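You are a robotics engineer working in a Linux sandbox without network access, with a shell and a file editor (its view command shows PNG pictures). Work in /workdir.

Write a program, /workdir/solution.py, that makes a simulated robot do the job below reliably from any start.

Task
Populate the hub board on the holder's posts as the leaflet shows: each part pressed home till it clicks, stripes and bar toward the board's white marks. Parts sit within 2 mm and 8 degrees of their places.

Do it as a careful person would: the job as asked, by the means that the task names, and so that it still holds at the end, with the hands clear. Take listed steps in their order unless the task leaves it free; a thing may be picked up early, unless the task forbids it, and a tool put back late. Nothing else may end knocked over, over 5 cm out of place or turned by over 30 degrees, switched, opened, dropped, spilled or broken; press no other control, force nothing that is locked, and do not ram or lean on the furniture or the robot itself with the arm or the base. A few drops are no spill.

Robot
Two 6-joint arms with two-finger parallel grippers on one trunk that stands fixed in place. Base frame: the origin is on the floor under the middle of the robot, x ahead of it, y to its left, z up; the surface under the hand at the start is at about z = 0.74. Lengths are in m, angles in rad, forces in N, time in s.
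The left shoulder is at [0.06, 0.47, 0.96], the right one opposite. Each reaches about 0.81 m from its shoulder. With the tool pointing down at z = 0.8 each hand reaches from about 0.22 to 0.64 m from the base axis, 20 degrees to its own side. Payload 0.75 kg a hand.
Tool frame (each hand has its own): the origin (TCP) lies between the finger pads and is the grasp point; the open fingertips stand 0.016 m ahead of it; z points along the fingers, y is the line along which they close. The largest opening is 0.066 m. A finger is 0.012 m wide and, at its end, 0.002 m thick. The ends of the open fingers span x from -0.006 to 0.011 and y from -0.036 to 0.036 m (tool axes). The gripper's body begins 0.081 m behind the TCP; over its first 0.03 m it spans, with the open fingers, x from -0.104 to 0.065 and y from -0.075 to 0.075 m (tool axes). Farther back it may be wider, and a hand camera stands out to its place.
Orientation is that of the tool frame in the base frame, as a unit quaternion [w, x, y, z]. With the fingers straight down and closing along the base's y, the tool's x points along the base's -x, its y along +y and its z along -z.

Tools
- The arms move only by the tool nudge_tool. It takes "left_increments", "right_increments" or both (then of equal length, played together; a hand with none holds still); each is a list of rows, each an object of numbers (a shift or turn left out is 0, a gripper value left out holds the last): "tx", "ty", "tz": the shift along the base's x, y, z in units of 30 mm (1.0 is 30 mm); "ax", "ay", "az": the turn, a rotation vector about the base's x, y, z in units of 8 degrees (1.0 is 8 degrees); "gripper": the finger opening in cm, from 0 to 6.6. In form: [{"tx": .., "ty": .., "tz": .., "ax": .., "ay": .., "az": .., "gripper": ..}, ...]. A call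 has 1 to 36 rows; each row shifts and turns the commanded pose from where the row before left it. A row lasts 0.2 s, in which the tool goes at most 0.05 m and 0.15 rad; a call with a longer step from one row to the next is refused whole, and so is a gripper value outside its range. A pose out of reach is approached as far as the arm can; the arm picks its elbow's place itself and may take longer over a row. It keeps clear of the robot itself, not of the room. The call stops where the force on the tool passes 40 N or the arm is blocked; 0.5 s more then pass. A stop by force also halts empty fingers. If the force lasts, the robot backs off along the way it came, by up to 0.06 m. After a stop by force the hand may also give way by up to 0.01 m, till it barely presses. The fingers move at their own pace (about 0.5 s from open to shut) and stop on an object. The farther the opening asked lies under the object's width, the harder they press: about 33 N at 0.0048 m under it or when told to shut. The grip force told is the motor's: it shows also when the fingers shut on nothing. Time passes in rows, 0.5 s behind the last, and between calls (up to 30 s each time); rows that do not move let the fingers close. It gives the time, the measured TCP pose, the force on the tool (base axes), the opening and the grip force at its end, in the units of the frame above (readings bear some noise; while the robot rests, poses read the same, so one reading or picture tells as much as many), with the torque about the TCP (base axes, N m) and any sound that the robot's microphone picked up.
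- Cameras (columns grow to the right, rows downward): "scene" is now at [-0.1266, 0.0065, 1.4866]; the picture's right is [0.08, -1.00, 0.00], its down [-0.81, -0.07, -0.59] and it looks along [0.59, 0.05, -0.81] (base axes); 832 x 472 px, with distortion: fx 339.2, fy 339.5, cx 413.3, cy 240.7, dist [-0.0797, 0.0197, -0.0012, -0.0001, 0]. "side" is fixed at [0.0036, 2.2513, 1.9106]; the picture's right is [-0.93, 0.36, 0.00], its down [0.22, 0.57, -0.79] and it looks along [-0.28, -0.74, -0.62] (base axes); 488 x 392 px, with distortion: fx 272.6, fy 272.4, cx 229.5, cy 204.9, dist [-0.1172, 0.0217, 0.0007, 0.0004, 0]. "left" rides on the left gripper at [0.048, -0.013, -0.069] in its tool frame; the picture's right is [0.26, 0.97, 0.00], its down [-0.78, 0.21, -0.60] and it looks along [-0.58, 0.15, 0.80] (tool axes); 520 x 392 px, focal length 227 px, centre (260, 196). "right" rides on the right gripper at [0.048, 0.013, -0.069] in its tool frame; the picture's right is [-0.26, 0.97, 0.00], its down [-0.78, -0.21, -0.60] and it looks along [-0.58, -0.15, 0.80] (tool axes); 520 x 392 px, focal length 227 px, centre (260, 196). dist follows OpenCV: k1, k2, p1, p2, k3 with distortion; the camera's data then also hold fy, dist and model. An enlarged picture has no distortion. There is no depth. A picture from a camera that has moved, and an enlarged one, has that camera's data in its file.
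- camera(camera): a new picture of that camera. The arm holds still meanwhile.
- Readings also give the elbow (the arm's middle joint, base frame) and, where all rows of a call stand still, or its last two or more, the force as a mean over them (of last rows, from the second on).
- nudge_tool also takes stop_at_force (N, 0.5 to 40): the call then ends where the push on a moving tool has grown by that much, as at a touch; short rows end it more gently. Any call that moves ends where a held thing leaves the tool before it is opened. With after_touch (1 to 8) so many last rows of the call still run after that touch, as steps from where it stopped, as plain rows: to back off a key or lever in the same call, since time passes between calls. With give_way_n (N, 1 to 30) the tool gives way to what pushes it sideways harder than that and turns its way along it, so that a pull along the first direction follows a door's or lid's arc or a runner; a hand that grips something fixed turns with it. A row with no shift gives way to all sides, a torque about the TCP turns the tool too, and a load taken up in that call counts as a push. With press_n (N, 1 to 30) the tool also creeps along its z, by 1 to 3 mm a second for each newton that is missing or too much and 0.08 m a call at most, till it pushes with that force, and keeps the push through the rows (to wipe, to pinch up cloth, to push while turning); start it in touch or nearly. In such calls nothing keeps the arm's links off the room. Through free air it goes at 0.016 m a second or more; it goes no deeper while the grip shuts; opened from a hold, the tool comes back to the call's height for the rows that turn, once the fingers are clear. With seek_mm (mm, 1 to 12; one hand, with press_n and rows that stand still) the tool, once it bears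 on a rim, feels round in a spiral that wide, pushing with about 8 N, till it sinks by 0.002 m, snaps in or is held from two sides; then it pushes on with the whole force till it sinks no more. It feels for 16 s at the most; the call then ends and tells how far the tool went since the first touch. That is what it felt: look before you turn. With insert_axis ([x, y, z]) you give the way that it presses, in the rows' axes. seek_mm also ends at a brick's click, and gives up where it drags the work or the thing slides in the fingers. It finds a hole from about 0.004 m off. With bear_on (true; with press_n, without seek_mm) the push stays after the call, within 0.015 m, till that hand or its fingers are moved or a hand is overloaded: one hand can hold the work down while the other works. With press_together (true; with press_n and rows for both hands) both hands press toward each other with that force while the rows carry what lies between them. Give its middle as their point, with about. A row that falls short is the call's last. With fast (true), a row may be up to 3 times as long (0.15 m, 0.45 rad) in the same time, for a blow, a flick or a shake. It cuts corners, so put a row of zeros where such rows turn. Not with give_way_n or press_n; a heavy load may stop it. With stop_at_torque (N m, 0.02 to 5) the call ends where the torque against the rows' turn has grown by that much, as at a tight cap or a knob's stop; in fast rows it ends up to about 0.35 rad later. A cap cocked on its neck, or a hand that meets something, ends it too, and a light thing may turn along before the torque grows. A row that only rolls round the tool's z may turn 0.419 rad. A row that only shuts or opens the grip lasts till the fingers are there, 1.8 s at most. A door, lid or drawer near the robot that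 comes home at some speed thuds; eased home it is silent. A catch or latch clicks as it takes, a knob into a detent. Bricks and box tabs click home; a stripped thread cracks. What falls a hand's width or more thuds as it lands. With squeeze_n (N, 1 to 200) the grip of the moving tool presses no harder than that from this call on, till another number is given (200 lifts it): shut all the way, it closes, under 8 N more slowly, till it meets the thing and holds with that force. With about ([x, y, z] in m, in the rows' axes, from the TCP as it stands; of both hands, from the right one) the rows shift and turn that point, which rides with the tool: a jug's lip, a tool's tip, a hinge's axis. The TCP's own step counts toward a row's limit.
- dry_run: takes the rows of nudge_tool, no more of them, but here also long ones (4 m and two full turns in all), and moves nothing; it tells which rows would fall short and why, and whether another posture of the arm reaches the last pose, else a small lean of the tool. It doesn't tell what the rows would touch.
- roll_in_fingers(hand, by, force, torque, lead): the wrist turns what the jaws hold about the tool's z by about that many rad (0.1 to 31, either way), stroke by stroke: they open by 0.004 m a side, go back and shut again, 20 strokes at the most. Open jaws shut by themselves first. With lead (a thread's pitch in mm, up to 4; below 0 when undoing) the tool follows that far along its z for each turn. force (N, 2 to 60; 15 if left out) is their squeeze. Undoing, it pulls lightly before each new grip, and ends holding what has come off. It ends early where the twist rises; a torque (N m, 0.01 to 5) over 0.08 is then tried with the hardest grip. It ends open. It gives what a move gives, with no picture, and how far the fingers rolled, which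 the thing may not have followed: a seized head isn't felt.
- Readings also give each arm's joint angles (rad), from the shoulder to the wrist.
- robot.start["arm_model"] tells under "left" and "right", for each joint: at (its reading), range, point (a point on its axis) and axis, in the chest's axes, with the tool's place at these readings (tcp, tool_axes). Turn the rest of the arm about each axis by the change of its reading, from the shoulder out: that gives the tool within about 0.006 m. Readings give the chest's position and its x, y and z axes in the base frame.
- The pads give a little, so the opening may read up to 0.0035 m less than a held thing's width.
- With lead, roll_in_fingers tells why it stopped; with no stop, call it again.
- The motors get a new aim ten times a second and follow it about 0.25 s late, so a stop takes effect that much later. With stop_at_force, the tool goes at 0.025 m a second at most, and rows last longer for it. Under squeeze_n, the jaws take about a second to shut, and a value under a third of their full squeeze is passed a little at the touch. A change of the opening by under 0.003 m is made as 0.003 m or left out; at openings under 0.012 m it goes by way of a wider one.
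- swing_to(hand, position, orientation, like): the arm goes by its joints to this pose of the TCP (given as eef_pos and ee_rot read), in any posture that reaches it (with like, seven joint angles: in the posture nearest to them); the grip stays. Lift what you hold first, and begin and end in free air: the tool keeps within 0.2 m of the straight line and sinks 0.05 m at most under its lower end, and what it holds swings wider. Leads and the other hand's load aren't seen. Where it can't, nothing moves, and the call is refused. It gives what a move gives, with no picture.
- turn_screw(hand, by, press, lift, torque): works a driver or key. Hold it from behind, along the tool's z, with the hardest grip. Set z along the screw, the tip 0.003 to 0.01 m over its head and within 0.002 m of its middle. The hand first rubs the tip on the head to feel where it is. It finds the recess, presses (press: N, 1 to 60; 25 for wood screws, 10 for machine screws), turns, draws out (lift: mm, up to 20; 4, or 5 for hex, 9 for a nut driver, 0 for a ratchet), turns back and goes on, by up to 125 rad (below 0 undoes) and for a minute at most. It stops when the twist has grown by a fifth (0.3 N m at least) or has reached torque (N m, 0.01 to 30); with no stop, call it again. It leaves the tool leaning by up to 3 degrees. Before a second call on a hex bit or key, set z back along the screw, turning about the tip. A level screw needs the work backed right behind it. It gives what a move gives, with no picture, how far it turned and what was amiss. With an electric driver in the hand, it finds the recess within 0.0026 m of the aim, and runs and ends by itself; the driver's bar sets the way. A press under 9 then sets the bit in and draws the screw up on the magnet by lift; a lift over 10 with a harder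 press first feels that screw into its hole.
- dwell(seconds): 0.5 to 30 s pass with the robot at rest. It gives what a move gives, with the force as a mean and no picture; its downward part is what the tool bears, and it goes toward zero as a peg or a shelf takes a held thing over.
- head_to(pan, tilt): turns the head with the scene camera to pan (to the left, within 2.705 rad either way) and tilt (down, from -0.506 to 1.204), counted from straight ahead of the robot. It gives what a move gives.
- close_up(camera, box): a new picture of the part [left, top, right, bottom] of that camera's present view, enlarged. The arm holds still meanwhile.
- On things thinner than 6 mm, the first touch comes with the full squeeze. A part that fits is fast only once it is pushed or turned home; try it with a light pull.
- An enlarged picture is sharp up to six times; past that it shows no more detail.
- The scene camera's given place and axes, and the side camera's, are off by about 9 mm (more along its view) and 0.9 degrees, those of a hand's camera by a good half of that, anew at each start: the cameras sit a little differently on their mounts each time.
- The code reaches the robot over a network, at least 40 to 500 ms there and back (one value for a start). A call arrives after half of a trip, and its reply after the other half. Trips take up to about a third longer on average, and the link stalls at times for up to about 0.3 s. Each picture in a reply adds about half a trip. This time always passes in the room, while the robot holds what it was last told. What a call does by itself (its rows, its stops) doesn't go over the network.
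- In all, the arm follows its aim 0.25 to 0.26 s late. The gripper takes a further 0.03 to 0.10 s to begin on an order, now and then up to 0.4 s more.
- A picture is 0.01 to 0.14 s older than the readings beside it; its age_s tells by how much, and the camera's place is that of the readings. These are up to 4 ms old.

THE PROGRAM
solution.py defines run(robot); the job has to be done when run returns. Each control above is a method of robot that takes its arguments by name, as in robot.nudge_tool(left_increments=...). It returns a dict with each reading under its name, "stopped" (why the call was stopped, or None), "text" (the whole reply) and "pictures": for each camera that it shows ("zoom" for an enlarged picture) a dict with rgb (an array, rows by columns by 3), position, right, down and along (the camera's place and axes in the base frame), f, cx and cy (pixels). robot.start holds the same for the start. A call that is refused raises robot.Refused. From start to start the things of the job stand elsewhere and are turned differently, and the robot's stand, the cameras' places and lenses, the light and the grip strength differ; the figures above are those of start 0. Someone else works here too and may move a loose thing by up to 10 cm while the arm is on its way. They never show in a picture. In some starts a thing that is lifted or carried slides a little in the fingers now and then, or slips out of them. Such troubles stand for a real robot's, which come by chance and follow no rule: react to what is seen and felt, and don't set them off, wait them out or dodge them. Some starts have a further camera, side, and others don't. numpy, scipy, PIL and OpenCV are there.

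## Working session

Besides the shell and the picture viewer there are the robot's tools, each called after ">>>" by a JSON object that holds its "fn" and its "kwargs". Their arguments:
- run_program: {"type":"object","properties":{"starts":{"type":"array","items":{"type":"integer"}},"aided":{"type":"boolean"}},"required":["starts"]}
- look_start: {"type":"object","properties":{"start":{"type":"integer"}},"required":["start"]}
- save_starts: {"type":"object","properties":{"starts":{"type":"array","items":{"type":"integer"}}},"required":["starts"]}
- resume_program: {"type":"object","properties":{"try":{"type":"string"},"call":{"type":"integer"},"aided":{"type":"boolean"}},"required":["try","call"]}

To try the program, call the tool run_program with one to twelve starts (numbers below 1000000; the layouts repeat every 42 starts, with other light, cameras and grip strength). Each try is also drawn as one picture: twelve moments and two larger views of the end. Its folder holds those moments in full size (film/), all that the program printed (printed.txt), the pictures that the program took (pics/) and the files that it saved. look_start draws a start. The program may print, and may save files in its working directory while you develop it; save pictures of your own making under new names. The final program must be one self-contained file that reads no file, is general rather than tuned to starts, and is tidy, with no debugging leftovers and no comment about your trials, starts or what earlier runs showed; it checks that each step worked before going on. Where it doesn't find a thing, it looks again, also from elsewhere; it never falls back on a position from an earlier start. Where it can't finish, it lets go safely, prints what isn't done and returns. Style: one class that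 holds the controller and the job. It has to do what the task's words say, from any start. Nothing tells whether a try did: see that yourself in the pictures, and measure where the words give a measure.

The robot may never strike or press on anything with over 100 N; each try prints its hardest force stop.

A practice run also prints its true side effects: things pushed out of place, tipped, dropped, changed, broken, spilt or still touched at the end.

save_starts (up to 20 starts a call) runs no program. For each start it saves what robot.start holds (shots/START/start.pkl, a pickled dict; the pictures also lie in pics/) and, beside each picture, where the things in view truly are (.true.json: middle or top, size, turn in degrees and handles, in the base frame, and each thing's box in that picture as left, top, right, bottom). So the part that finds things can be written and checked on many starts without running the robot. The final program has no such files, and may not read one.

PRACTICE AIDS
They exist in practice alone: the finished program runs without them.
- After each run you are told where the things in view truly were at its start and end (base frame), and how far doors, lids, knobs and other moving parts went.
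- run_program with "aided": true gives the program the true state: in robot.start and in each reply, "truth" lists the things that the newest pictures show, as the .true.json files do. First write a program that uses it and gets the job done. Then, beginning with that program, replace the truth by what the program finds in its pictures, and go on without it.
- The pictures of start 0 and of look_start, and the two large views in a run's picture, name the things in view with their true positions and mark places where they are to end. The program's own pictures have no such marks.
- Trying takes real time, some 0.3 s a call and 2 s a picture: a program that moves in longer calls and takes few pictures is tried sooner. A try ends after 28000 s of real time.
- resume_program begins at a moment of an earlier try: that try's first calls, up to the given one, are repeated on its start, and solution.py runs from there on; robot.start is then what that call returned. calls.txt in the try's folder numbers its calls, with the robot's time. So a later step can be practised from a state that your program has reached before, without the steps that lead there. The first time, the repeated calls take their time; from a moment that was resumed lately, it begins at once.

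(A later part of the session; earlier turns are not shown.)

```bash
cd /workdir; for s in 2 24; do grep -v "CK real" runs/040_start$s/log.txt | grep -A36 "INSERT" | head -42 | cut -c1-220; done
```

```text
302 t871 INSERT left ('chip', 0, 40) cost 4.2 tilt 21 q3 1.22 travel 4.0
308 t886   hold l chip True views 2 share 0.71 len 313 d [ 0.36 -0.17 -0.76] rot [ 0.02 -0.    0.01] mid [ 7.04  0.29 14.35] gap 20.8 bite [22.73  1.6 ]
308 t886   board d [0.39 0.5  0.32] [-0.53 -0.19  3.54] share 0.71 | tips [ 1.28 -1.25  7.54] rot [-0.   -0.01 -0.02]
309 t890   settle l 1.1 0.4,0.5,0.4
310 t892   feel 2.0,-0.2,-2.2/7/6N
313 t894   hold l chip True views 2 share 0.68 len 315 d [-0.15  0.07  0.13] rot [ 0. -0.  0.] mid [ 6.89  0.36 14.47] gap 20.8 bite [22.12  1.39]
313 t894   board d [ 0.17 -0.1   0.11] [-2.71  0.29  1.38] share 0.67 | tips [-0.29  2.15 -2.1 ] rot [ 0.01 -0.    0.  ]
319 t909   settle l 1.1 0.6,-0.7,1.5 -0.9,1.9,-2.0 0.5,-0.7,1.5 1.4,-0.4,0.6 -0.2,-0.2,0.7
321 t913   feel 0.5,-1.4,-0.0/-1/10N -0.5,0.8,-3.5/-2/3N
324 t915   hold l chip True views 2 share 0.61 len 317 d [ 0.28 -0.02 -0.42] rot [-0.  0. -0.] mid [ 7.17  0.34 14.05] gap 20.8 bite [23.66  1.94]
324 t915   board d [-0.5  -0.48  0.4 ] [1.37 0.28 0.92] share 0.64 | tips [-0.58 -0.15 -4.37] rot [-0.01  0.    0.  ]
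329 t923 TEXT heard: snap
329 t923   press way 2.1 -0.1,-0.2,-0.3/6N -0.2,-0.0,-0.3/7N -0.2,0.0,-0.3/10N -0.3,-0.1,-0.5/16N 0.1,-0.3,-1.1/18N
330 t924 TEXT stopped in row 2 (left hand): the force on the tool passed its limit at 40 N (the readings are from after the stop); the commanded pose is now the measured one
330 t924 TROUBLE the left arm fell short: stopped in row 2 (left hand): the force on the tool passed its limit at 40 N (the readings are from after the stop); the commanded pose is now the measured one
332 t928 STAGE ('crystal', 0, 16) {'small_cap': 1}
332 t928 PUT left
332 t928 Traceback (most recent call last):
  File "/workdir/dev/wrap.py", line 96, in attempt
    try: s.persist(n,step,*a); return True
         ~~~~~~~~~^^^^^^^^^^^
  File "/workdir/dev/wrap.py", line 90, in persist
    super().persist(tries,f,*a)
    ~~~~~~~~~~~~~~~^^^^^^^^^^^^
  File "/workdir/dev/main.py", line 2179, in persist
    if step(*arguments):
       ~~~~^^^^^^^^^^^^
  File "/workdir/dev/wrap.py", line 86, in f
    try: return step(*a)
                ~~~~^^^^
  File "/workdir/dev/main.py", line 2126, in advance
    return self.put_down(hand)
           ~~~~~~~~~~~~~^^^^^^
  File "/workdir/dev/wrap.py", line 66, in put_down
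    def put_down(s,hand): s.log('PUT',hand); super().put_down(hand)
                                             ~~~~~~~~~~~~~~~~^^^^^^
  File "/workdir/dev/main.py", line 1971, in put_down
274 t627 INSERT left ('chip', 0, 40) cost 11.2 tilt 40 q3 0.68 travel 3.0
281 t640   hold l chip True views 2 share 0.62 len 235 d [-0.08 -0.01  0.39] rot [0.02 0.04 0.  ] mid [-1.55 -0.35 14.13] gap 20.8 bite [25.74  0.19]
281 t640   board d [-0.22  0.21  1.06] [ 0.53  0.59 -1.35] share 0.61 | tips [3.12 2.62 7.84] rot [0.04 0.   0.01]
283 t645   settle l 1.1 0.6,-0.4,1.8 0.2,0.5,-0.1
284 t647   feel -0.5,-1.6,-3.5/-4/5N
288 t649   hold l chip True views 2 share 0.66 len 219 d [ 0.24 -0.2  -0.96] rot [ 0.02 -0.09  0.01] mid [-1.31 -0.55 13.17] gap 20.8 bite [31.34  0.81]
288 t649   board d [-0.29 -0.29 -0.43] [ 1.57 -2.84 -3.2 ] share 0.57 | tips [ 1.94 -0.71 -3.75] rot [-0.09  0.02 -0.01]
292 t658   settle l 1.1 0.7,-2.1,5.6 -0.8,0.0,-1.3 0.0,-0.0,-0.0
293 t659   feel 1.0,-0.7,-3.1/-2/3N
297 t662   hold l chip True views 2 share 0.68 len 216 d [ 0.03  0.04 -0.03] rot [-0.01  0.03 -0.  ] mid [-1.28 -0.51 13.14] gap 20.8 bite [31.37  0.5 ]
297 t662   board d [-0.87 -0.82 -0.24] [2.98 0.11 2.25] share 0.56 | tips [ 1.92  1.99 -2.78] rot [ 0.03 -0.01 -0.  ]
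301 t671   settle l 1.1 0.1,-1.9,4.1 -0.4,-0.7,1.0 -0.8,-0.1,0.0
303 t674   feel 1.1,-2.5,0.5/-4/7N 0.3,1.9,-1.6/0/6N
307 t677   hold l chip True views 2 share 0.65 len 223 d [0.31 0.13 0.03] rot [-0.03  0.02 -0.02] mid [-0.97 -0.37 13.17] gap 20.8 bite [31.93  0.61]
307 t677   board d [-1.98 -1.77  1.46] [-2.64 -1.69 -7.4 ] share 0.39 | tips [ 0.24  2.41 -3.2 ] rot [ 0.04 -0.05 -0.  ]
310 t683   settle l 1.1 0.9,-0.0,4.2 0.2,0.1,0.7
311 t685   feel 0.4,-0.5,-3.3/2/5N
314 t686   hold l chip True views 2 share 0.68 len 215 d [-0.08 -0.12 -0.21] rot [ 0.04 -0.01  0.02] mid [-1.04 -0.5  12.97] gap 20.8 bite [32.58  0.58]
314 t686   board d [-1.67 -3.2  -0.9 ] [-0.66  1.05 -2.88] share 0.48 | tips [ 2.49  2.81 -2.58] rot [-0.02  0.03  0.01]
317 t693   settle l 1.1 1.4,-0.9,3.2 -0.7,0.7,-0.4
320 t699   feel 1.2,-1.4,-1.6/0/4N 1.4,1.7,-0.3/6/7N -1.2,-1.2,-3.5/-1/3N
323 t700   hold l chip True views 2 share 0.69 len 210 d [-0.17  0.02  0.44] rot [-0.    0.01 -0.  ] mid [-1.22 -0.48 13.4 ] gap 20.8 bite [30.52  0.42]
323 t700   board d [-1.92 -3.02 -0.59] [ 2.43 -0.73 -3.79] share 0.57 | tips [ 3.37  1.99 -3.14] rot [ 0.02 -0.01  0.01]
324 t702 TROUBLE a chip does not go into its holes
326 t706 PUT left
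329 t722   settle l 1.5 0.6,-0.2,1.5 0.0,-0.6,0.9
336 t735 examine [394. -54. 755.] chip [394.9 -54.  754.8] [-0. -0.  1.] beside 0.01 chip:155/0.84
336 t735 PICK left chip [395. -54. 755.] cost 5.8 own 2.0  tilt 50 hz -0.64 w 22 9.0 bite [13.87  0.05]
338 t742   last fit 0.82
340 t746   settle l 1.3 -0.0,0.0,0.3
341 t747   settle l 0.9 0.0,0.2,0.2
342 t749   closed gap 20.8 for 22.0 err [ 0.13 -0.65 -0.03] [0. 0. 0.]
344 t751   hold l chip True views 1 share 0.67 len 225 d [2.36 0.06 2.12] rot [-0.    0.32 -0.01] mid [11.86  0.07 17.3 ] gap 20.8 bite [0.56 1.86]
344 t751 PUT left
349 t766   settle l 1.5 -1.9,2.3,-2.3 0.5,-1.6,1.5 0.9,-0.7,1.5 -0.5,1.0,-0.8
356 t776 examine [393.  42. 759.] chip [394.6  44.  754.8] [ 0. -0.  1.] beside 0.01 chip:148/0.78
356 t776 PICK left chip [395.  44. 755.] cost 7.0 own 2.9  tilt 40 hz -0.76 w 22 9.0 bite [17.18  0.9 ]
--
365 t794 INSERT left ('chip', 0, 40) cost 3.0 tilt 44 q3 0.96 travel 9.0
371 t803   hold l chip True views 2 share 0.65 len 244 d [-0.5  -0.27 -0.58] rot [ 0.04 -0.06  0.02] mid [ 7.68  0.3  16.28] gap 21.0 bite [15.84  0.99]
371 t803   board d [-0.22 -0.42  0.25] [-1.82  0.43  2.96] share 0.69 | tips [2.23 1.34 8.45] rot [ 0.06 -0.02 -0.04]
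380 t823   settle l 1.1 1.6,-1.0,4.3 -0.9,0.8,-1.9 0.3,2.0,-2.9 0.8,-1.8,3.2 -1.0,0.4,-2.2 -0.7,0.8,-2.0 0.2,1.0,-1.2 0.3,-0.9,1.8 -0.1,0.5,-1.6
```

```bash
cd /workdir; wc -l src/*; cat build.sh; cat dev/wrap.py; ls runs | tail -20
```

```text
   289 src/a_geom.py
   253 src/b_kit.py
   376 src/c_vision.py
   198 src/d_plan.py
   437 src/e_job.py
   239 src/f_find.py
   413 src/g_parts.py
  2205 total
#!/bin/sh
cd /workdir; cat src/*.py > dev/main.py
"""dev wrapper: logs calls/pictures, checkpoints"""
import sys,os,traceback; sys.path.insert(0,'/workdir/dev')
from dbg import *
import main
class Counted:
    def __init__(s,robot,n=0): s._r=robot; s.n=n; s.start=robot.start; s.Refused=robot.Refused; s.last=robot.start
    def __getattr__(s,k):
        f=getattr(s._r,k)
        def g(**kw):
            r=f(**kw); s.n+=1; s.last=r; return r
        return g
def fmt(T): return '%s h%.0f'%(np.round(T[:3,3],1),np.degrees(heading(T)))
class Dev(HubAssembler):
    def __init__(s,robot,ck=None):
        s.moves=[]; s.t0=time.time(); s.L=open('log.txt','w',buffering=1); s.depth=0; s.fits=[]; s.keep=True
        if ck:
            n,st=pickle.load(open(ck,'rb')); s.robot=Counted(robot,n); s.__dict__.update({'losses':[],**st}); s.map_room()
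        else: super().__init__(Counted(robot))
        for name in('refine',):
            f=getattr(main,name); f=getattr(f,'orig',f)
            def g(model,T,views,*a,f=f,**k):
                r=f(model,T,views,*a,**k); s.fits.append((model,r[0],views)); s.fits=s.fits[-20:]; return r
            g.orig=f; setattr(main,name,g)
    def log(s,*a): print('%d t%.0f'%(s.robot.n,s.reply['t']),*a,file=s.L)
    def picture(s,camera,point=None,span=None):
        p=super().picture(camera,point,span); p.hand=camera; p.n=s.robot.n; p.point=point; p.truth=s.robot.last.get('truth')
        if camera in HANDS: p.tool=s.tool(camera); p.gap=s.arms[camera].gap; p.tools={h:(s.tool(h),s.arms[h].gap,copy.deepcopy(s.arms[h].part)) for h in HANDS}
        if s.keep: pickle.dump(p,open('p%04d.pkl'%p.n,'wb'))
        return p
    def send(s,hand,aims=(),gap=None,rest=0):
        a=s.arms[hand]; q0=a.q.copy(); aim0=a.aim.copy()
        try: super().send(hand,aims,gap,rest)
        finally:
            s.moves.append(dict(n=s.robot.n,t=s.reply['t'],h=hand,q0=q0,aim0=aim0,aims=np.array(aims),q=a.q.copy(),F=a.force,gap=a.gap,tool=s.tool(hand),bias=a.bias))
            for l in s.reply['text'].split('\n'):
                if not l.startswith(('t:','left_','right_','chest','head','left joints allow','right joints allow','stops so far')): s.log('TEXT',l[:300])
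    def settle(s,hand,T,way,tol):
        n=len(s.moves)
        try: super().settle(hand,T,way,tol)
        finally: s.log('  settle',hand[0],tol,' '.join('%.1f,%.1f,%.1f'%tuple(apply(m['tool'],TIP)-apply(T,TIP)) for m in s.moves[n:]))
    def shot(s,tag,fit=None):
        model,f,views=fit or s.fits[-1]
        cv2.imwrite('f%04d_%s.jpg'%(s.robot.n,tag),np.hstack([np.vstack([v.image[...,::-1],overlay(v,[(model,f.pose)])]) for v in views]))
    def examine(s,point,kinds):
        s.fits=[]; r,b=super().examine(point,kinds)
        best=sorted(s.fits,key=lambda f:-f[1].score/len(f[2]))
        name={id(part_model(k)):k for k in PARTS}
        s.log('examine',point.round(),r and '%s %s %s beside %.2f'%(r.kind,middle_of(r.kind,r.pose).round(1),r.pose[2,:3].round(2),b.strength),' '.join('%s:%.0f/%.2f'%(name[id(m)],f.score/len(v),f.share) for m,f,v in best[:3]))
        if best: s.shot('ex',best[0])
        s.fits=[]
        return r,b
    def sight_board(s,b): r=super().sight_board(b); s.log('board',r is not None and (fmt(r),r[2,:2].round(3))); return r
    def sight_holder(s): r=super().sight_holder(); s.log('holder',fmt(r),s.fits[-1][1].share); s.shot('holder'); return r
    def fit_fingers(s,h): super().fit_fingers(h); F=s.arms[h].fingers; s.log('fingers',h,apply(F,TIP)-TIP,twist(F),[round(f[1].share,2) for f in s.fits[-2:]]); s.shot('fing')
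    def fit_hold(s,hand,views):
        p=s.arms[hand].part; h0=p.hold.copy(); n=len(s.fits); r=super().fit_hold(hand,views); f=s.fits[-1][1]
        s.log('  hold',hand[0],p.kind,r,'views',len(views),'share %.2f len %.0f'%(f.share,f.length),'d',middle_of(p.kind,p.hold)-middle_of(p.kind,h0),'rot',twist(p.hold@inverse(h0)),'mid',middle_of(p.kind,p.hold),'gap %.1f'%s.arms[hand].gap,'bite',np.ravel(bite(p.kind,p.hold[None])))
        cv2.imwrite('f%04d_hold.jpg'%s.robot.n,np.hstack([np.vstack([v.image[...,::-1],overlay(v,[(part_model(p.kind),s.tool(hand)@p.hold if r else f.pose),(finger_model(s.arms[hand].gap),s.tool(hand))]+[(board_model(s.filled),s.plates['board'])]*(v.doubt==.08))]) for v in views])); return r
    def pick_up(s,plan):
        k=plan.pick; s.log('PICK',plan.hand,plan.part.kind,middle_of(plan.part.kind,plan.part.pose).round(),'cost %.1f own %.1f'%(plan.cost,k.cost),'rough'*plan.rough,'tilt %.0f'%np.degrees(np.arccos(-k.tool[2,2])),'hz %.2f'%k.hold[2,2],'w',k.width,k.travel,'bite',np.ravel(bite(plan.part.kind,k.hold[None])))
        super().pick_up(plan)
    def close_on(s,hand,T,width,*a):
        if s.fits: s.log('  last fit %.2f'%s.fits[-1][1].share); s.shot('close')
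        try: super().close_on(hand,T,width,*a)
        finally: s.log('  closed gap %.1f for %.1f'%(s.arms[hand].gap,width),'err',apply(inverse(T)@s.tool(hand),TIP)-TIP,twist(inverse(T)@s.tool(hand)))
    def put_down(s,hand): s.log('PUT',hand); super().put_down(hand)
    def hand_over(s,g,m): s.log('HANDOVER from',g,'cost %.1f offer %.1f'%(m.cost,m.offer.cost),'at',s.tool(g,m.q)[:3,3].round(),'w',m.offer.width); super().hand_over(g,m)
    def insert(s,hand,seat,o):
        s.log('INSERT',hand,seat,'cost %.1f tilt %.0f q3 %.2f'%(o.cost,np.degrees(np.arccos(-o.tool[2,2])),s.solve(hand,o.tool)[2]),'travel',o.travel); super().insert(hand,seat,o); s.log('  inserted',seat in s.filled,len(s.filled))
    def measure_at_seat(s,hand,seat):
        b=s.plates['board']; s.fits=[]
        try: super().measure_at_seat(hand,seat)
        finally:
            D=inverse(b)@s.plates['board']; O=min((inverse(T)@s.tool(hand)@s.arms[hand].part.hold for T in s.seat_poses(seat)),key=lambda D:norm(twist(D)))
            s.log('  board d',D[:3,3],twist(D)*1e3,'share',s.fits and round(s.fits[0][1].share,2),'| tips',apply(O,-pin_length(seat[0])*EZ),'rot',twist(O))
    def feel_in(s,hand,home,w):
        n=len(s.moves); p=s.arms[hand].part
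        try: super().feel_in(hand,home,w)
        finally: s.log('  feel',' '.join('%.1f,%.1f,%.1f/%.0f/%.0fN'%(*(apply(m['tool']@p.hold,-pin_length(p.kind)*EZ)-home[:3,3]),1e3*twist(inverse(home)@m['tool']@p.hold)[2],m['F'][2]) for m in s.moves[n:]))
    def press(s,hand,point,way):
        n=len(s.moves); a=apply(s.tool(hand),point)
        try: super().press(hand,point,way)
        finally: s.log('  press way %.1f'%way,' '.join('%.1f,%.1f,%.1f/%.0fN'%(*(apply(m['tool'],point)-a),m['F'][2]) for m in s.moves[n:]))
    def persist(s,tries,step,*a):
        def f(*a):
            try: return step(*a)
            except (RuntimeError,s.robot.Refused) as e: s.log('TROUBLE',e); raise
            finally:
                if s.robot.n!=getattr(s,'lastck',-1): s.lastck=s.robot.n; s.checkpoint(step.__name__)
        super().persist(tries,f,*a)
    def assemble(s,first=0):
        try: super().assemble()
        except Exception: s.log(traceback.format_exc()); s.checkpoint('err'); print('CRASH')
        s.log('END',len(s.filled))
    def attempt(s,n,step,*a):
        try: s.persist(n,step,*a); return True
        except RuntimeError as e: s.log('GIVE UP',step.__name__,a,e)
        except Exception: s.log(traceback.format_exc()); s.checkpoint('err'); print('CRASH')
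    def explore(s,first=0,limit=3900,seats=None,tries=14):
        import shutil; shutil.copy('/workdir/dev/main.py','main_used.txt')
        for n,step,*a in ((4,s.calibrate),(4,s.survey,set(PARTS),.17),(12,s.bring_near),(14,s.mount_board),(4,s.survey,set(PARTS),.12),(12,s.bring_near))[first:]:
            s.log('STAGE',step.__name__,dict(s.missing()))
            if not s.attempt(n,step,*a) and step!=s.bring_near: return
        for seat in s.open_seats()[:seats]:
            if s.reply['t']>limit: break
            s.log('STAGE',seat,dict(s.missing()))
            if not s.attempt(tries,s.advance,seat): s.attempt(4,s.stand_clear)
        s.attempt(4,s.stand_clear); s.log('END',len(s.filled)); print('filled',len(s.filled))
    def state(s): return {k:v for k,v in s.__dict__.items() if k not in('robot','L','moves','t0','fits','depth','keep','reliefs','ground')}
    def checkpoint(s,name):
        pickle.dump((s.robot.n,s.state()),open('ck_%04d_%s.pkl'%(s.robot.n,name),'wb')); pickle.dump(s.moves,open('moves.pkl','wb'))
        s.log('CK real %.0f'%(time.time()-s.t0))
import copy
035_start0
036_start0
036_start24
036_start31
036_start7
037_start0
037_start7
038_start0
039_start0
039_start2
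039_start31
039_start7
040_start0
040_start10
040_start11
040_start2
040_start24
040_start31
040_start33
040_start7
```

```bash
cd /workdir; cat src/a_geom.py src/b_kit.py
```

```text
"""Populate the hub board on the holder's posts, in the leaflet's order.

Each arm first calibrates itself on the hole patterns of the board and the foams. Parts are found
and measured by fitting edge models to enlarged pictures. A part is picked up as it lies, passed
from hand to hand until the hold suits its seat, felt into its holes while the free hand's camera
watches, and pressed till it snaps.

Lengths are in mm, angles in rad and forces in N. Poses are 4 x 4 matrices; most helpers take
stacks of them. A part's frame has its origin under its body, z up and x along its pins.
"""
from collections import Counter
from functools import lru_cache
from itertools import product
from types import SimpleNamespace as Record

import cv2
import numpy as np
from scipy import sparse
from scipy.ndimage import map_coordinates, median_filter
from scipy.optimize import least_squares
from scipy.spatial import ConvexHull, cKDTree
from scipy.spatial.distance import cdist
from scipy.spatial.transform import Rotation

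# ---------------------------------------------------------------- poses

EX, EY, EZ = np.eye(3)
ORIGIN = np.zeros(3)


def norm(v):
    return np.linalg.norm(v, axis=-1)


def unit(v):
    return np.asarray(v) / (norm(v)[..., None] + 1e-9)


def pose(rotation=np.eye(3), place=ORIGIN):
    out = np.zeros(np.broadcast_shapes(np.shape(rotation)[:-2], np.shape(place)[:-1]) + (4, 4))
    out[..., :3, :3], out[..., :3, 3], out[..., 3, 3] = rotation, place, 1
    return out


def shift(place):
    return pose(place=place)


def turn(vector):
    """Rotation by a rotation vector."""
    return spin(unit(vector), norm(vector))


def spin(axis, angle):
    K, angle = np.cross(np.eye(3), np.asarray(axis)[..., None, :]), np.asarray(angle)[..., None, None]
    return pose(np.eye(3) + np.sin(angle) * K + (1 - np.cos(angle)) * (K @ K))


def twist(T):
    """Rotation vector of a pose."""
    return Rotation.from_matrix(T[..., :3, :3].reshape(-1, 3, 3)).as_rotvec().reshape(T.shape[:-2] + (3,))


def inverse(T):
    R = np.swapaxes(T[..., :3, :3], -1, -2)
    return pose(R, -(R @ T[..., :3, 3:])[..., 0])


def apply(T, points):
    """A point, or a list of points, under each of the poses."""
    points = np.asarray(points)
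    if points.ndim == 1:
        return T[..., :3, :3] @ points + T[..., :3, 3]
    return points @ np.swapaxes(T[..., :3, :3], -1, -2) + T[..., None, :3, 3]


def about(rotation, point):
    return shift(point) @ rotation @ shift(-np.asarray(point))


def frame(z, x, place=ORIGIN):
    """The pose with this z axis whose x axis is nearest to x."""
    z = unit(z)
    y = unit(np.cross(z, x))
    return pose(np.stack(np.broadcast_arrays(np.cross(y, z), y, z), -1), place)


def heading(T):
    return np.arctan2(T[..., 1, 0], T[..., 0, 0])


def direction(azimuth, elevation=0.):
    c = np.cos(elevation)
    return np.stack(np.broadcast_arrays(c * np.cos(azimuth), c * np.sin(azimuth), np.sin(elevation)), -1)


def grid(*axes):
    """All combinations of the axes' values, one array for each axis."""
    return [a.ravel() for a in np.meshgrid(*axes, indexing='ij')]


# ---------------------------------------------------------------- the arms

HANDS = ('left', 'right')
OTHER = {'left': 'right', 'right': 'left'}
SIDE = {'left': 1, 'right': -1}
SHOULDER = {h: np.array([60., 470. * SIDE[h], 960.]) for h in HANDS}
SENSE = {'left': np.array([-1., 1, 1, -1, 1, -1]), 'right': np.ones(6)}
UPPER_ARM, FOREARM, WRIST_TO_TCP, ELBOW_OFFSET = 305.8, 300., 199.7, .1961
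JOINT_LOW = np.array([-3., -1.75, .5, -2.95, .2, -2.95])
JOINT_HIGH = np.array([3., 1.19, 2.9, 2.95, 2.05, 2.95])
SLACK = np.array([2.5, 14.7, 6.3, 2.9, 2.9, 3.]) * 1e-3     # how far friction holds a joint behind its aim
PLATFORM = (216., 868.)                                     # its front and its top, with the robot's margin
STIFFNESS = np.array([170., 240, 330, 70, 170, 30]) * 1e3
SAG_LOAD = np.array([0, 11., 4, 5, 5, 0])                   # the weight at the hand that each joint gives way to
CAMERA = {h: frame([-.5772, .1532 * s, .8021], [.2566 * s, .9665, 0], [47.8, -12.9 * s, -69.2])
          for h, s in SIDE.items()}
FOCAL, PICTURE = 227.4, np.array([520., 392.])


def chain(hand, q):
    """Nominal pose of the tool, and the axes and origins of the joints."""
    q = q * SENSE[hand]
    base = spin(EZ, q[..., 0])
    fore = base @ spin(EY, q[..., 1] + q[..., 2])
    roll = fore @ spin(EZ, q[..., 3])
    tool = roll @ spin(EY, q[..., 4]) @ spin(EZ, q[..., 5])
    elbow = SHOULDER[hand] + UPPER_ARM * (base @ spin(EY, q[..., 1] + ELBOW_OFFSET))[..., :3, 2]
    wrist = elbow + FOREARM * fore[..., :3, 2]
    tool[..., :3, 3] = wrist + WRIST_TO_TCP * tool[..., :3, 2]
    axes = [T[..., :3, i] for T, i in zip((base, base, base, fore, roll, tool), (2, 1, 1, 2, 1, 2))]
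    origins = np.broadcast_arrays(SHOULDER[hand], SHOULDER[hand], elbow, wrist, wrist, wrist)
    return tool, np.stack(axes, -2) * SENSE[hand][:, None], np.stack(origins, -2)


def forward(hand, q):
    return chain(hand, q)[0]


def jacobian(hand, q, point=ORIGIN):
    tool, axes, origins = chain(hand, q)
    return np.swapaxes(np.concatenate([np.cross(axes, apply(tool, point)[..., None, :] - origins), axes], -1), -1, -2)


def commanded(hand, aims):
    """The poses to command so that the soft joints, under the arm's weight, pull toward these angles."""
    return forward(hand, aims + SAG_LOAD * jacobian(hand, aims, -130 * EZ)[..., 2, :] / STIFFNESS)


def backward(hand, T):
    """Nominal joint angles for a pose of the tool; the arm is stretched where that is too far."""
    w = apply(T, -WRIST_TO_TCP * EZ) - SHOULDER[hand]
    d = norm(w)
    pan, dip = np.arctan2(w[..., 1], w[..., 0]), np.arctan2(norm(w[..., :2]), w[..., 2])
    upper, fore = (np.arccos(np.clip((a * a + d * d - b * b) / (2 * a * d), -1, 1))
                   for a, b in ((UPPER_ARM, FOREARM), (FOREARM, UPPER_ARM)))
    M = inverse(spin(EZ, pan) @ spin(EY, dip + fore)) @ T
    return SENSE[hand] * np.stack([
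        pan, dip - upper - ELBOW_OFFSET, fore + upper + ELBOW_OFFSET, np.arctan2(M[..., 1, 2], M[..., 0, 2]),
        np.arccos(np.clip(M[..., 2, 2], -1, 1)), np.arctan2(M[..., 2, 1], -M[..., 2, 0])], -1)


def sharpen(hand, q, q_doubt, T, turn_doubt):
    """Roughly known joint angles, improved by a reading of the tool's nominal pose."""
    seen, weight = forward(hand, q), np.repeat([20, 1 / turn_doubt], 3)
    error = np.r_[T[:3, 3] - seen[:3, 3], twist(T @ inverse(seen))]
    A = jacobian(hand, q) * weight[:, None]
    return q + np.linalg.solve(A.T @ A + np.eye(6) / q_doubt ** 2, A.T @ (error * weight))


def eased(hand, path, pace):
    """Steps of at most pace mm along a path of joint angles, starting and ending gently."""
    T = forward(hand, path)
    rows = np.max([norm(np.diff(T[:, :3, 3], axis=0)) / pace, norm(twist(T[1:] @ inverse(T[:-1]))) / .12,
                   np.abs(np.diff(path, axis=0)).max(1) / .22], 0)
    rows = np.r_[0, np.cumsum(rows + 1e-9)]
    count = int(rows[-1] + 2 * min(rows[-1], 1)) + 1
    speed = np.minimum(np.minimum(np.arange(count), np.arange(count)[::-1]) * .4 + .25, 1)
    return np.stack([np.interp(np.cumsum(speed) / speed.sum() * rows[-1], rows, joint) for joint in path.T], -1)


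def corrections(hand, x):
    """Joint offsets, true stand of the arm and true camera mount from 18 calibration values."""
    stand = shift(x[..., 15:18]) @ about(turn(x[..., 12:15]), SHOULDER[hand])
    mount = shift(x[..., 9:12]) @ about(turn(x[..., 6:9]), CAMERA[hand][:3, 3]) @ CAMERA[hand]
    return x[..., :6], stand, mount


def camera_pose(hand, q, x):
    offsets, stand, mount = corrections(hand, x)
    return stand @ forward(hand, q + offsets) @ mount


CALIBRATION_SPREAD = np.r_[[.015] * 3, [.06] * 3, [.008] * 3, [6.] * 3, [.008] * 3, [7.] * 3]

# ---------------------------------------------------------------- the gripper's shape, in the tool's frame

TIP_LOW, TIP_HIGH, TIP_END, TIP_THICK = -1.4, 8.6, 16.1, 1.75
FLARE_LOW, FLARE_HIGH, FLARE_INNER, FLARE_OUTER = .41, .21, .105, .40
TIP = np.array([(TIP_LOW + TIP_HIGH) / 2, 0, TIP_END])
BODY = ((-27, 29, -75, 75, -101, -71), (-104, -56, -22, 22, -138, -91), (-113, -27, -22, 22, -126, -91),
        (29, 65, -24, 24, -100, -66), (-45, 45, -36, 36, -215, -101))
BALLS = np.array([(4, 0, 8, 14), (2, 0, -15, 26), (0, 0, -48, 42), (50, 0, -80, 26), (-85, 0, -113, 38),
                  (-45, 0, -110, 30), (0, 0, -135, 48), (0, 0, -195, 48)]
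                 + [(0, y, -86, 33) for y in (-58, -20, 20, 58)], float)


def finger_point(side, gap, across, outward, back):
    """A point of a finger: across and outward run from 0 to 1, back counts mm from its end."""
    low, high = TIP_LOW - FLARE_LOW * back, TIP_HIGH + FLARE_HIGH * back + .11 * np.maximum(back - 20, 0)
    inner, outer = FLARE_INNER * back, TIP_THICK + FLARE_OUTER * back
    y = side * (gap / 2 + inner + outward * (outer - inner))
    return np.stack(np.broadcast_arrays(low + across * (high - low), y, TIP_END - back), -1)


def finger_solids(gap, travel=0.):
    """Both fingers as half-spaces n.p <= c, swept from gap to gap + travel."""
    solids = []
    for side in (-1, 1):
        normals = unit([(0, 0, 1), (-1, 0, FLARE_LOW), (1, 0, FLARE_HIGH + .04), (0, -side, -FLARE_INNER),
                        (0, side, FLARE_OUTER), (0, 0, -1)])
        points = [(0, 0, TIP_END), (TIP_LOW, 0, TIP_END), (TIP_HIGH, 0, TIP_END), (0, side * gap / 2, TIP_END),
                  (0, side * ((gap + travel) / 2 + TIP_THICK), TIP_END), (0, 0, -72)]
        solids.append((normals, (normals * points).sum(1)))
    return solids


BODY_SOLIDS = [(np.kron(np.eye(3), [[-1], [1]]), np.array(box) * np.tile([-1, 1], 3)) for box in BODY]


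def placed(T, solids):
    return [(normals @ T[:3, :3].T, offsets + normals @ T[:3, :3].T @ T[:3, 3]) for normals, offsets in solids]


def distance_to(solids, points):
    """A lower bound of each point's distance from the solids, below zero inside."""
    return np.min([(points @ normals.T - offsets).max(-1) for normals, offsets in solids], 0)


@lru_cache(None)
def finger_skin(gap, travel):
    """Points on the edges of both fingers, swept from gap to gap + travel."""
    ends = [finger_point(side, gap + travel * outward, across, outward, 0.) for side in (-1, 1)
            for across, outward in product(np.linspace(0, 1, 7), np.linspace(0, 1, 4)) if across % 1 * (outward % 1) == 0]
    backs = np.array([1.3, 2.6, 4, 5.5, 7.5, 10, 13, 17, 22, 29, 38, 50])
    return np.vstack(ends + [finger_point(side, gap + travel * outward, across, outward, backs)
                             for side, across, outward in product((-1, 1), (0, 1), (0, 1))])


def body_skin(step):
    points = []
    for box in np.reshape(BODY, (-1, 3, 2)):
        p = np.stack(grid(*[np.linspace(a, b, int((b - a) / step) + 2) for a, b in box]), -1)
        points.append(p[distance_to(BODY_SOLIDS, p) > -1])
    return np.vstack(points)


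BODY_SKIN = body_skin(30)
OUTLINE = np.vstack([body_skin(999), finger_point(*grid((-1, 1), [66], (0, 1), [1], [0])), [TIP + 22 * EZ]])


def arm_balls(hand, q, first=0):
    """Centres and radii of balls that enclose the hand and the forearm; the first three are the fingers."""
    tool, _, origins = chain(hand, q)
    fore = origins[..., 3:4, :] + np.linspace(.15, 1, 6)[:, None] * (origins[..., 2:3, :] - origins[..., 3:4, :])
    return np.concatenate([apply(tool, BALLS[first:, :3]), fore], -2), np.r_[BALLS[first:, 3], [50] * 6]


def gap_between(a, b):
    """The least distance between two sets of balls."""
    return (norm(a[0][..., :, None, :] - b[0][..., None, :, :]) - a[1][:, None] - b[1]).min((-2, -1))


def over_platform(hand, q):
    """How far the arm stays above the space that the robot keeps free over its own platform."""
    centres = arm_balls(hand, q)[0]
    return np.maximum(centres[..., 2] - PLATFORM[1], 4 * (centres[..., 0] - PLATFORM[0])).min(-1)


def strain(hand, q):
    """A cost for postures near the arm's limits; infinite beyond them, or where the arm meets the robot."""
    fold = -85 * np.sin(q[:, 4]) * np.cos(q[:, 5]) - 87 * np.cos(q[:, 4])
    room = np.minimum(q - JOINT_LOW, JOINT_HIGH - q)
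    cost = (np.maximum(1 - room / [.1, .1, .65, .2, .3, .2], 0) ** 2 * [1, 1, 8, 1, 1, 1]).sum(1)
    cost[(room < 0).any(1) | (fold > 95)] = np.inf
    live = np.flatnonzero(cost < np.inf)
    above = over_platform(hand, q[live])
    cost[live] += np.where(above > 3, 3 * np.maximum(1 - above / 25, 0) ** 2, np.inf)
    return cost


# ---------------------------------------------------------------- the kit

TABLE, MAT_TOP, FOAM_TOP, HOLDER_TOP, BOARD_ON_RISERS, BOARD_ON_POSTS = 740., 750., 757.8, 753., 765.6, 768.4
SAFE_HEIGHT = 800.          # the hand's outline stays above this while it swings
MAT_SIZE, FOAM_SIZE, HOLDER_SIZE, BOARD_SIZE = (440, 300), (112, 116), (150, 140), (120, 110)
BOARD_START, HOLDER_PLACE = (-150, 75), (0, 30)
RISER_SIZE, RISER_PLACES = (12, 84), ((-178, 75), (-122, 75))
FOAM_PLACE = {'left foam': (-150, -72), 'right foam': (150, -40)}
FOAM_SEATS = {'left foam': 'fuse usb fuse host fuse small_cap usb small_cap fuse',
              'right foam': 'fuse coil usb jack chip small_cap small_cap usb fuse'}
POSTS = np.array([(u, v, 0.) for u in (-55, 55) for v in (-50, 50)])
HEADER_SIZE, HEADER_OFFSET, CHIP_SEAT = (21.4, 3., 8.5), 7.62, (0, 40)


def pair(x):
    return [(-x, 0), (x, 0)]


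# size: the body; pins and fine: places of the long and the short pins; hole: radii of a long pin and its hole;
# outline: what the board prints round the seat; turns: how many ways round the part may sit.
PARTS = {name: Record(**{'round': False, 'fine': [], 'turns': 1, 'colour': None, **data}) for name, data in dict(
    chip=dict(size=(22, 19, 4.1), pins=[(2.54 * (i - 3.5), s * HEADER_OFFSET) for i in range(8) for s in (-1, 1)],
              hole=(.34, .5), outline=(23.8, 20.8), colour='green'),
    crystal=dict(size=(10.3, 4, 13), pins=pair(2.44), hole=(.37, .65), outline=(12.6, 5.9), turns=2),
    fuse=dict(size=(8.4, 4, 8.55), pins=pair(2.54), hole=(.38, .65), outline=(9.9, 5.8), turns=2, colour='red'),
    small_cap=dict(size=(7.9, 7.9, 12), pins=pair(1.75), hole=(.35, .65), outline=(5.7,), round=True, colour='blue'),
    coil=dict(size=(12, 12, 14), pins=pair(3.75), hole=(.42, .65), outline=(6.75,), round=True, turns=2,
              colour='copper'),
    large_cap=dict(size=(12.3, 12.3, 20.2), pins=pair(2.5), hole=(.4, .65), outline=(7.95,), round=True,
                   colour='black'),
    jack=dict(size=(9.6, 10, 14.1), pins=pair(3.2) + [(0, 3.2)], hole=(.57, .9), outline=(11.5, 11.4),
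              colour='black'),
    host=dict(size=(12, 10.8, 15.55), pins=pair(5.4), fine=list(product((-1.25, 1.25), (1.2, 3.4))),
              hole=(.58, .9), outline=(13.4, 12.3)),
    usb=dict(size=(14.25, 6.2, 14.5), pins=pair(6.5), fine=[(x, 2) for x in (-3.5, -1, 1, 3.5)],
             hole=(.55, .9), outline=(15.4, 7.3)),
).items()}
PIN_LENGTH, FINE_LENGTH, CHIP_PIN_LENGTH, CHIP_SPACER = 4.35, 3.5, 5.5, 2.5

COLUMNS = (-42, -14, 14, 42)
STEPS = [[('chip', *CHIP_SEAT), ('crystal', 0, 16)],
         [('fuse', u, -23) for u in COLUMNS],
         [('small_cap', u, -4) for u in COLUMNS],
         [('coil', 30, 17), ('large_cap', -30, 17)],
         [('jack', 37, 41), ('host', -37, 41)],
         [('usb', u, -42) for u in COLUMNS]]
SEATS = [seat for step in STEPS for seat in step]


def pin_length(kind):
    return CHIP_PIN_LENGTH if kind == 'chip' else PIN_LENGTH


def seat_pose(seat):
    """Where a part sits when it is home, in the board's frame."""
    kind, u, v = seat
    return shift([u, v, HEADER_SIZE[2] if kind == 'chip' else 0])


def hole_pattern(seats):
    return np.array([(u + x, v + y, 0) for kind, u, v in seats for x, y in PARTS[kind].pins + PARTS[kind].fine])


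HOLES = {name: hole_pattern([(kind, 40 * (i % 3 - 1), 42 * (1 - i // 3)) for i, kind in enumerate(kinds.split())])
         for name, kinds in FOAM_SEATS.items()}
HOLES['board on risers'] = HOLES['board'] = hole_pattern(SEATS[1:])

# ---------------------------------------------------------------- edge models
# An edge element is a row: place (3), tangent (3), radius if it is the limb of a rounded shape, weight.


def line(a, b, weight=1., limb=0., step=1.2):
    a, b = np.array(a, float), np.array(b, float)
    n = max(1, round(norm(b - a) / step))
    along = (np.arange(n) + .5) / n
    return np.c_[a + along[:, None] * (b - a), np.tile([*unit(b - a), limb, weight * norm(b - a) / n], (n, 1))]


def limbs(a, b, radius, weight=1.):
    return np.vstack([line(a, b, weight, side * radius, 1.) for side in (-1, 1)])


def ring(radius, centre, weight=1., arc=(0, 2 * np.pi), step=1.2):
    length = radius * (arc[1] - arc[0])
    n = max(round(length / step), round(1.3 * (arc[1] - arc[0])))
    angle = arc[0] + (np.arange(n) + .5) * (arc[1] - arc[0]) / n
    return np.c_[centre + radius * direction(angle), direction(angle + np.pi / 2),
                 np.tile([0, weight * length / n], (n, 1))]


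def rectangle(size, centre, weight=1., step=1.4):
    corners = [centre + np.array([i * size[0], j * size[1], 0]) / 2 for i, j in ((-1, -1), (1, -1), (1, 1), (-1, 1))]
    return np.vstack([line(corners[i - 1], corners[i], weight, step=step) for i in range(4)])


def box(size, foot=ORIGIN, weight=1., bevel=0.):
    corners = np.stack(grid((-1, 1), (-1, 1), (-1, 1)), -1) * (np.array(size) / 2 - bevel) + foot + size[2] / 2 * EZ
    ends = [(corners[i], corners[i | bit]) for i in range(8) for bit in (1, 2, 4) if not i & bit]
    return np.vstack([limbs(a, b, bevel, weight) if bevel else line(a, b, weight, step=1.4) for a, b in ends])


def pin_edges(places, radius, length, weight):
    edges = np.vstack([limbs((x, y, .4 - length), (x, y, -.3), radius, weight) for x, y in places])
    edges[:, 6] *= np.clip((edges[:, 2] + length) / 2.2 + .25, 0, 1)
    return edges


def block(size, foot=ORIGIN):
    """An upright box as a solid: x, y, bottom, top, half width, half depth (0 for a cylinder)."""
    return foot[0], foot[1], foot[2], foot[2] + size[2], size[0] / 2, size[1] / 2


def edge_model(edges, solids=(), middle=ORIGIN, paint=()):
    return Record(edges=np.vstack(edges).astype(np.float32), solids=solids, middle=np.array(middle, float), paint=paint)


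def sleeve(radius, angles, heights):
    """Points on a cylinder, each with its normal."""
    angle, z = grid(angles, heights)
    return np.c_[radius * direction(angle) + np.outer(z, EZ), direction(angle)]


def faces(size, foot=ORIGIN):
    """Points on a box, each with its normal."""
    a, b = grid((-.6, 0, .6), (-.6, 0, .6))
    return np.vstack([np.c_[(side * n + np.outer(a, np.roll(n, 1)) + np.outer(b, np.roll(n, 2)) + EZ) * size / 2 + foot,
                            np.tile(side * n, (len(a), 1))] for n in np.eye(3) for side in (-1, 1)])


@lru_cache(None)
def part_model(kind):
    """Edges, solids and patches of colour (colour, weight, points with normals) of a part."""
    part = PARTS[kind]
    (width, depth, height), radius = part.size, part.size[0] / 2
    edges = [pin_edges(part.pins, part.hole[0], pin_length(kind), {'chip': .4, 'coil': 2.5}.get(kind, 1.5))]
    solids, paint, circle = [block(part.size)], [], np.arange(12) * np.pi / 6
    if part.fine:
        edges += [pin_edges(part.fine, .31, FINE_LENGTH, 1.5), rectangle(part.size, (height - 8.8) * EZ, .3)]
    if kind == 'chip':
        card, feet = (width, depth, height - CHIP_SPACER), [s * HEADER_OFFSET * EY for s in (-1, 1)]
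        blocks = [(card, CHIP_SPACER * EZ), ((9.9, 3.9, 1.6), np.array([.9, 0, height]))]
        blocks += [((20.3, 2.54, CHIP_SPACER), foot) for foot in feet]
        edges += [box(*piece, weight) for piece, weight in zip(blocks, (1, .4, .6, .6))]
        edges += [rectangle((3.2, 11.2), np.array([-9, 0, height]))]
        solids = [block(*piece) for piece in blocks]
        bar = np.array([(-9, y, height, 0, 0, 1) for y in np.linspace(-4, 4, 9)])
        paint = [('green', 8, faces((width - 3, depth, card[2]), CHIP_SPACER * EZ)), ('white', 25, bar), ('dim', 25, bar * [-1, 1, 1, 1, 1, 1])]
    elif kind == 'crystal':
        x = (width - depth) / 2
        for r, z, weight in ((2., height, 1), (2.35, 0, 1), (2.35, .8, .5)):
            edges += [line((-x, s * r, z), (x, s * r, z), weight) for s in (-1, 1)]
            edges += [ring(r, (s * x, 0, z), weight, (-s * np.pi / 2, (2 - s) * np.pi / 2)) for s in (-1, 1)]
        edges += [limbs((s * x, 0, .8), (s * x, 0, height), 2.) for s in (-1, 1)]
        solids = [(0, 0, 0, height, x + .2, 2.)] + [(s * x, 0, 0, height, 2., 0) for s in (-1, 1)]
    elif kind == 'coil':
        flanges = ((0, 2.5), (height - 2.5, height))
        edges += [ring(radius, z * EZ) for z in np.ravel(flanges)] + [limbs(a * EZ, b * EZ, radius) for a, b in flanges]
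        edges += [limbs(2.5 * EZ, (height - 2.5) * EZ, 5.65, .5)]
        solids = [(0, 0, a, b, radius, 0) for a, b in flanges] + [(0, 0, 0, height, 5.65, 0)]
        paint = [('copper', 20, sleeve(5.65, circle, (4, 6, 8, 10)))]
    elif part.round:
        half, low, high = .6, 2.85 if kind == 'small_cap' else 3.4, height - .52
        edges += [limbs(2.5 * EZ, (height - .3) * EZ, radius), ring(radius - .2, (height - .1) * EZ),
                  ring(radius - .25, .15 * EZ)] + [ring(radius, z * EZ, 1, (-half, half)) for z in (low, high)]
        edges += [line(radius * direction(a) + low * EZ, radius * direction(a) + high * EZ) for a in (-half, half)]
        solids, levels = [(0, 0, .3, height - .2, radius - .2, 0)], np.linspace(low + 1, high - 1, 5)
        paint = [(part.colour, 20, sleeve(radius, circle[2:-1], levels)),
                 ('white', 15, sleeve(radius, (-.35, 0, .35), levels)),
                 ('dim', 15, sleeve(radius, np.pi + np.array([-.35, 0, .35]), levels))]
    elif kind == 'fuse':
        edges += [box(part.size, bevel=.4)]
        solids = [block((width, depth - .5, height - .5), .25 * EZ), block((width - .5, depth, height - .5), .25 * EZ),
                  block((width - .5, depth - .5, height))]
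        paint = [('red', 20, faces(part.size))]
    else:
        edges += [box(part.size)]
        paint = [('black', 15, faces(part.size))] if kind == 'jack' else []
    return edge_model(edges, solids, (height - pin_length(kind)) / 2 * EZ, paint)


@lru_cache(None)
def board_model(filled=()):
    """The board's print and headers, with the parts that fill these seats standing in the way."""
    feet = [np.r_[CHIP_SEAT, 0] + s * HEADER_OFFSET * EY for s in (-1, 1)]
    edges = [box(HEADER_SIZE, foot, .7) for foot in feet] + [ring(4., post, .5) for post in POSTS]
    edges += [rectangle(BOARD_SIZE, ORIGIN, .2, 2.)]
    for kind, u, v in SEATS:
        part, centre = PARTS[kind], np.array([u, v, 0.])
        for size in (np.array(part.outline) + margin * len(part.outline) for margin in (-.2, .2)):
            edges += [rectangle(size, centre, .4) if len(size) == 2 else ring(size[0], centre, .4, step=1.5)]
        if kind != 'chip':
            for places, r, weight in ((part.pins, part.hole[1], 1), (part.fine, .5, .3)):
                for x, y in places:
                    edges += [ring(r, centre + (x, y, 0), 2), ring(r + .6, centre + (x, y, 0), weight)]
    solids = [block(HEADER_SIZE, foot) for foot in feet]
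    for seat in filled:
        x, y, low, high, a, b = block(PARTS[seat[0]].size, seat_pose(seat)[:3, 3] - .3 * EZ)
        solids.append((x, y, low, high, a, 0 if PARTS[seat[0]].round else b))
    return edge_model(edges, solids)


def finger_model(gap):
    edges, corners = [], ((0, 0), (1, 0), (1, 1), (0, 1))
    for side, i in product((-1, 1), range(4)):
        end = finger_point(side, gap, *corners[i], 0.)
        edges += [line(finger_point(side, gap, *corners[i - 1], 0.), end, 1.5, step=.9),
                  line(end, finger_point(side, gap, *corners[i], 16.), .7)]
    return edge_model(edges, middle=TIP)


@lru_cache(None)
def holder_model():
    thickness = HOLDER_TOP - MAT_TOP
    return edge_model([box((*HOLDER_SIZE, thickness), -thickness * EZ)], [block((*HOLDER_SIZE, thickness), -thickness * EZ)])


@lru_cache(None)
def hull_points(kind):
    """Points whose hull is the part."""
    points = [(x, y, -pin_length(kind)) for x, y in PARTS[kind].pins]
    for x, y, bottom, top, a, b in part_model(kind).solids:
        rim = np.stack(grid((-a, a), (-b, b), [0]), -1) if b else a * direction(np.arange(24) * np.pi / 12)
        points += [*(rim + (x, y, bottom)), *(rim + (x, y, top))]
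    return np.array(points)


def middle_of(kind, T):
    return apply(T, part_model(kind).middle)


def resting_faces(kind):
    """The directions, in a part's frame, that can point up while it rests."""
    if kind == 'chip':
        return np.array([EZ, -EZ, EY, -EY, EX, -EX])
    count = 18 if PARTS[kind].round else 4
    return np.vstack([direction(np.arange(count) * 2 * np.pi / count), -EZ, EZ])


@lru_cache(None)
def resting_attitudes(kind):
    up = resting_faces(kind)
    return (spin(EZ, np.arange(45) * 2 * np.pi / 45)[:, None] @ inverse(frame(up, np.roll(up, 1, 1) + .01))).reshape(-1, 4, 4)


def levelling(kind, T):
    """The rotation vectors that would lay a part, at each of these poses, on the nearest face."""
    up, faces = T[..., 2, :3], resting_faces(kind)
    face = faces[np.argmax(up @ faces.T, -1)]
    if PARTS[kind].round:
        face = np.where(face[..., 2:] == 0, unit(up * [1, 1, 0]), face)
    return np.cross((T[..., :3, :3] @ face[..., None])[..., 0], EZ)
```

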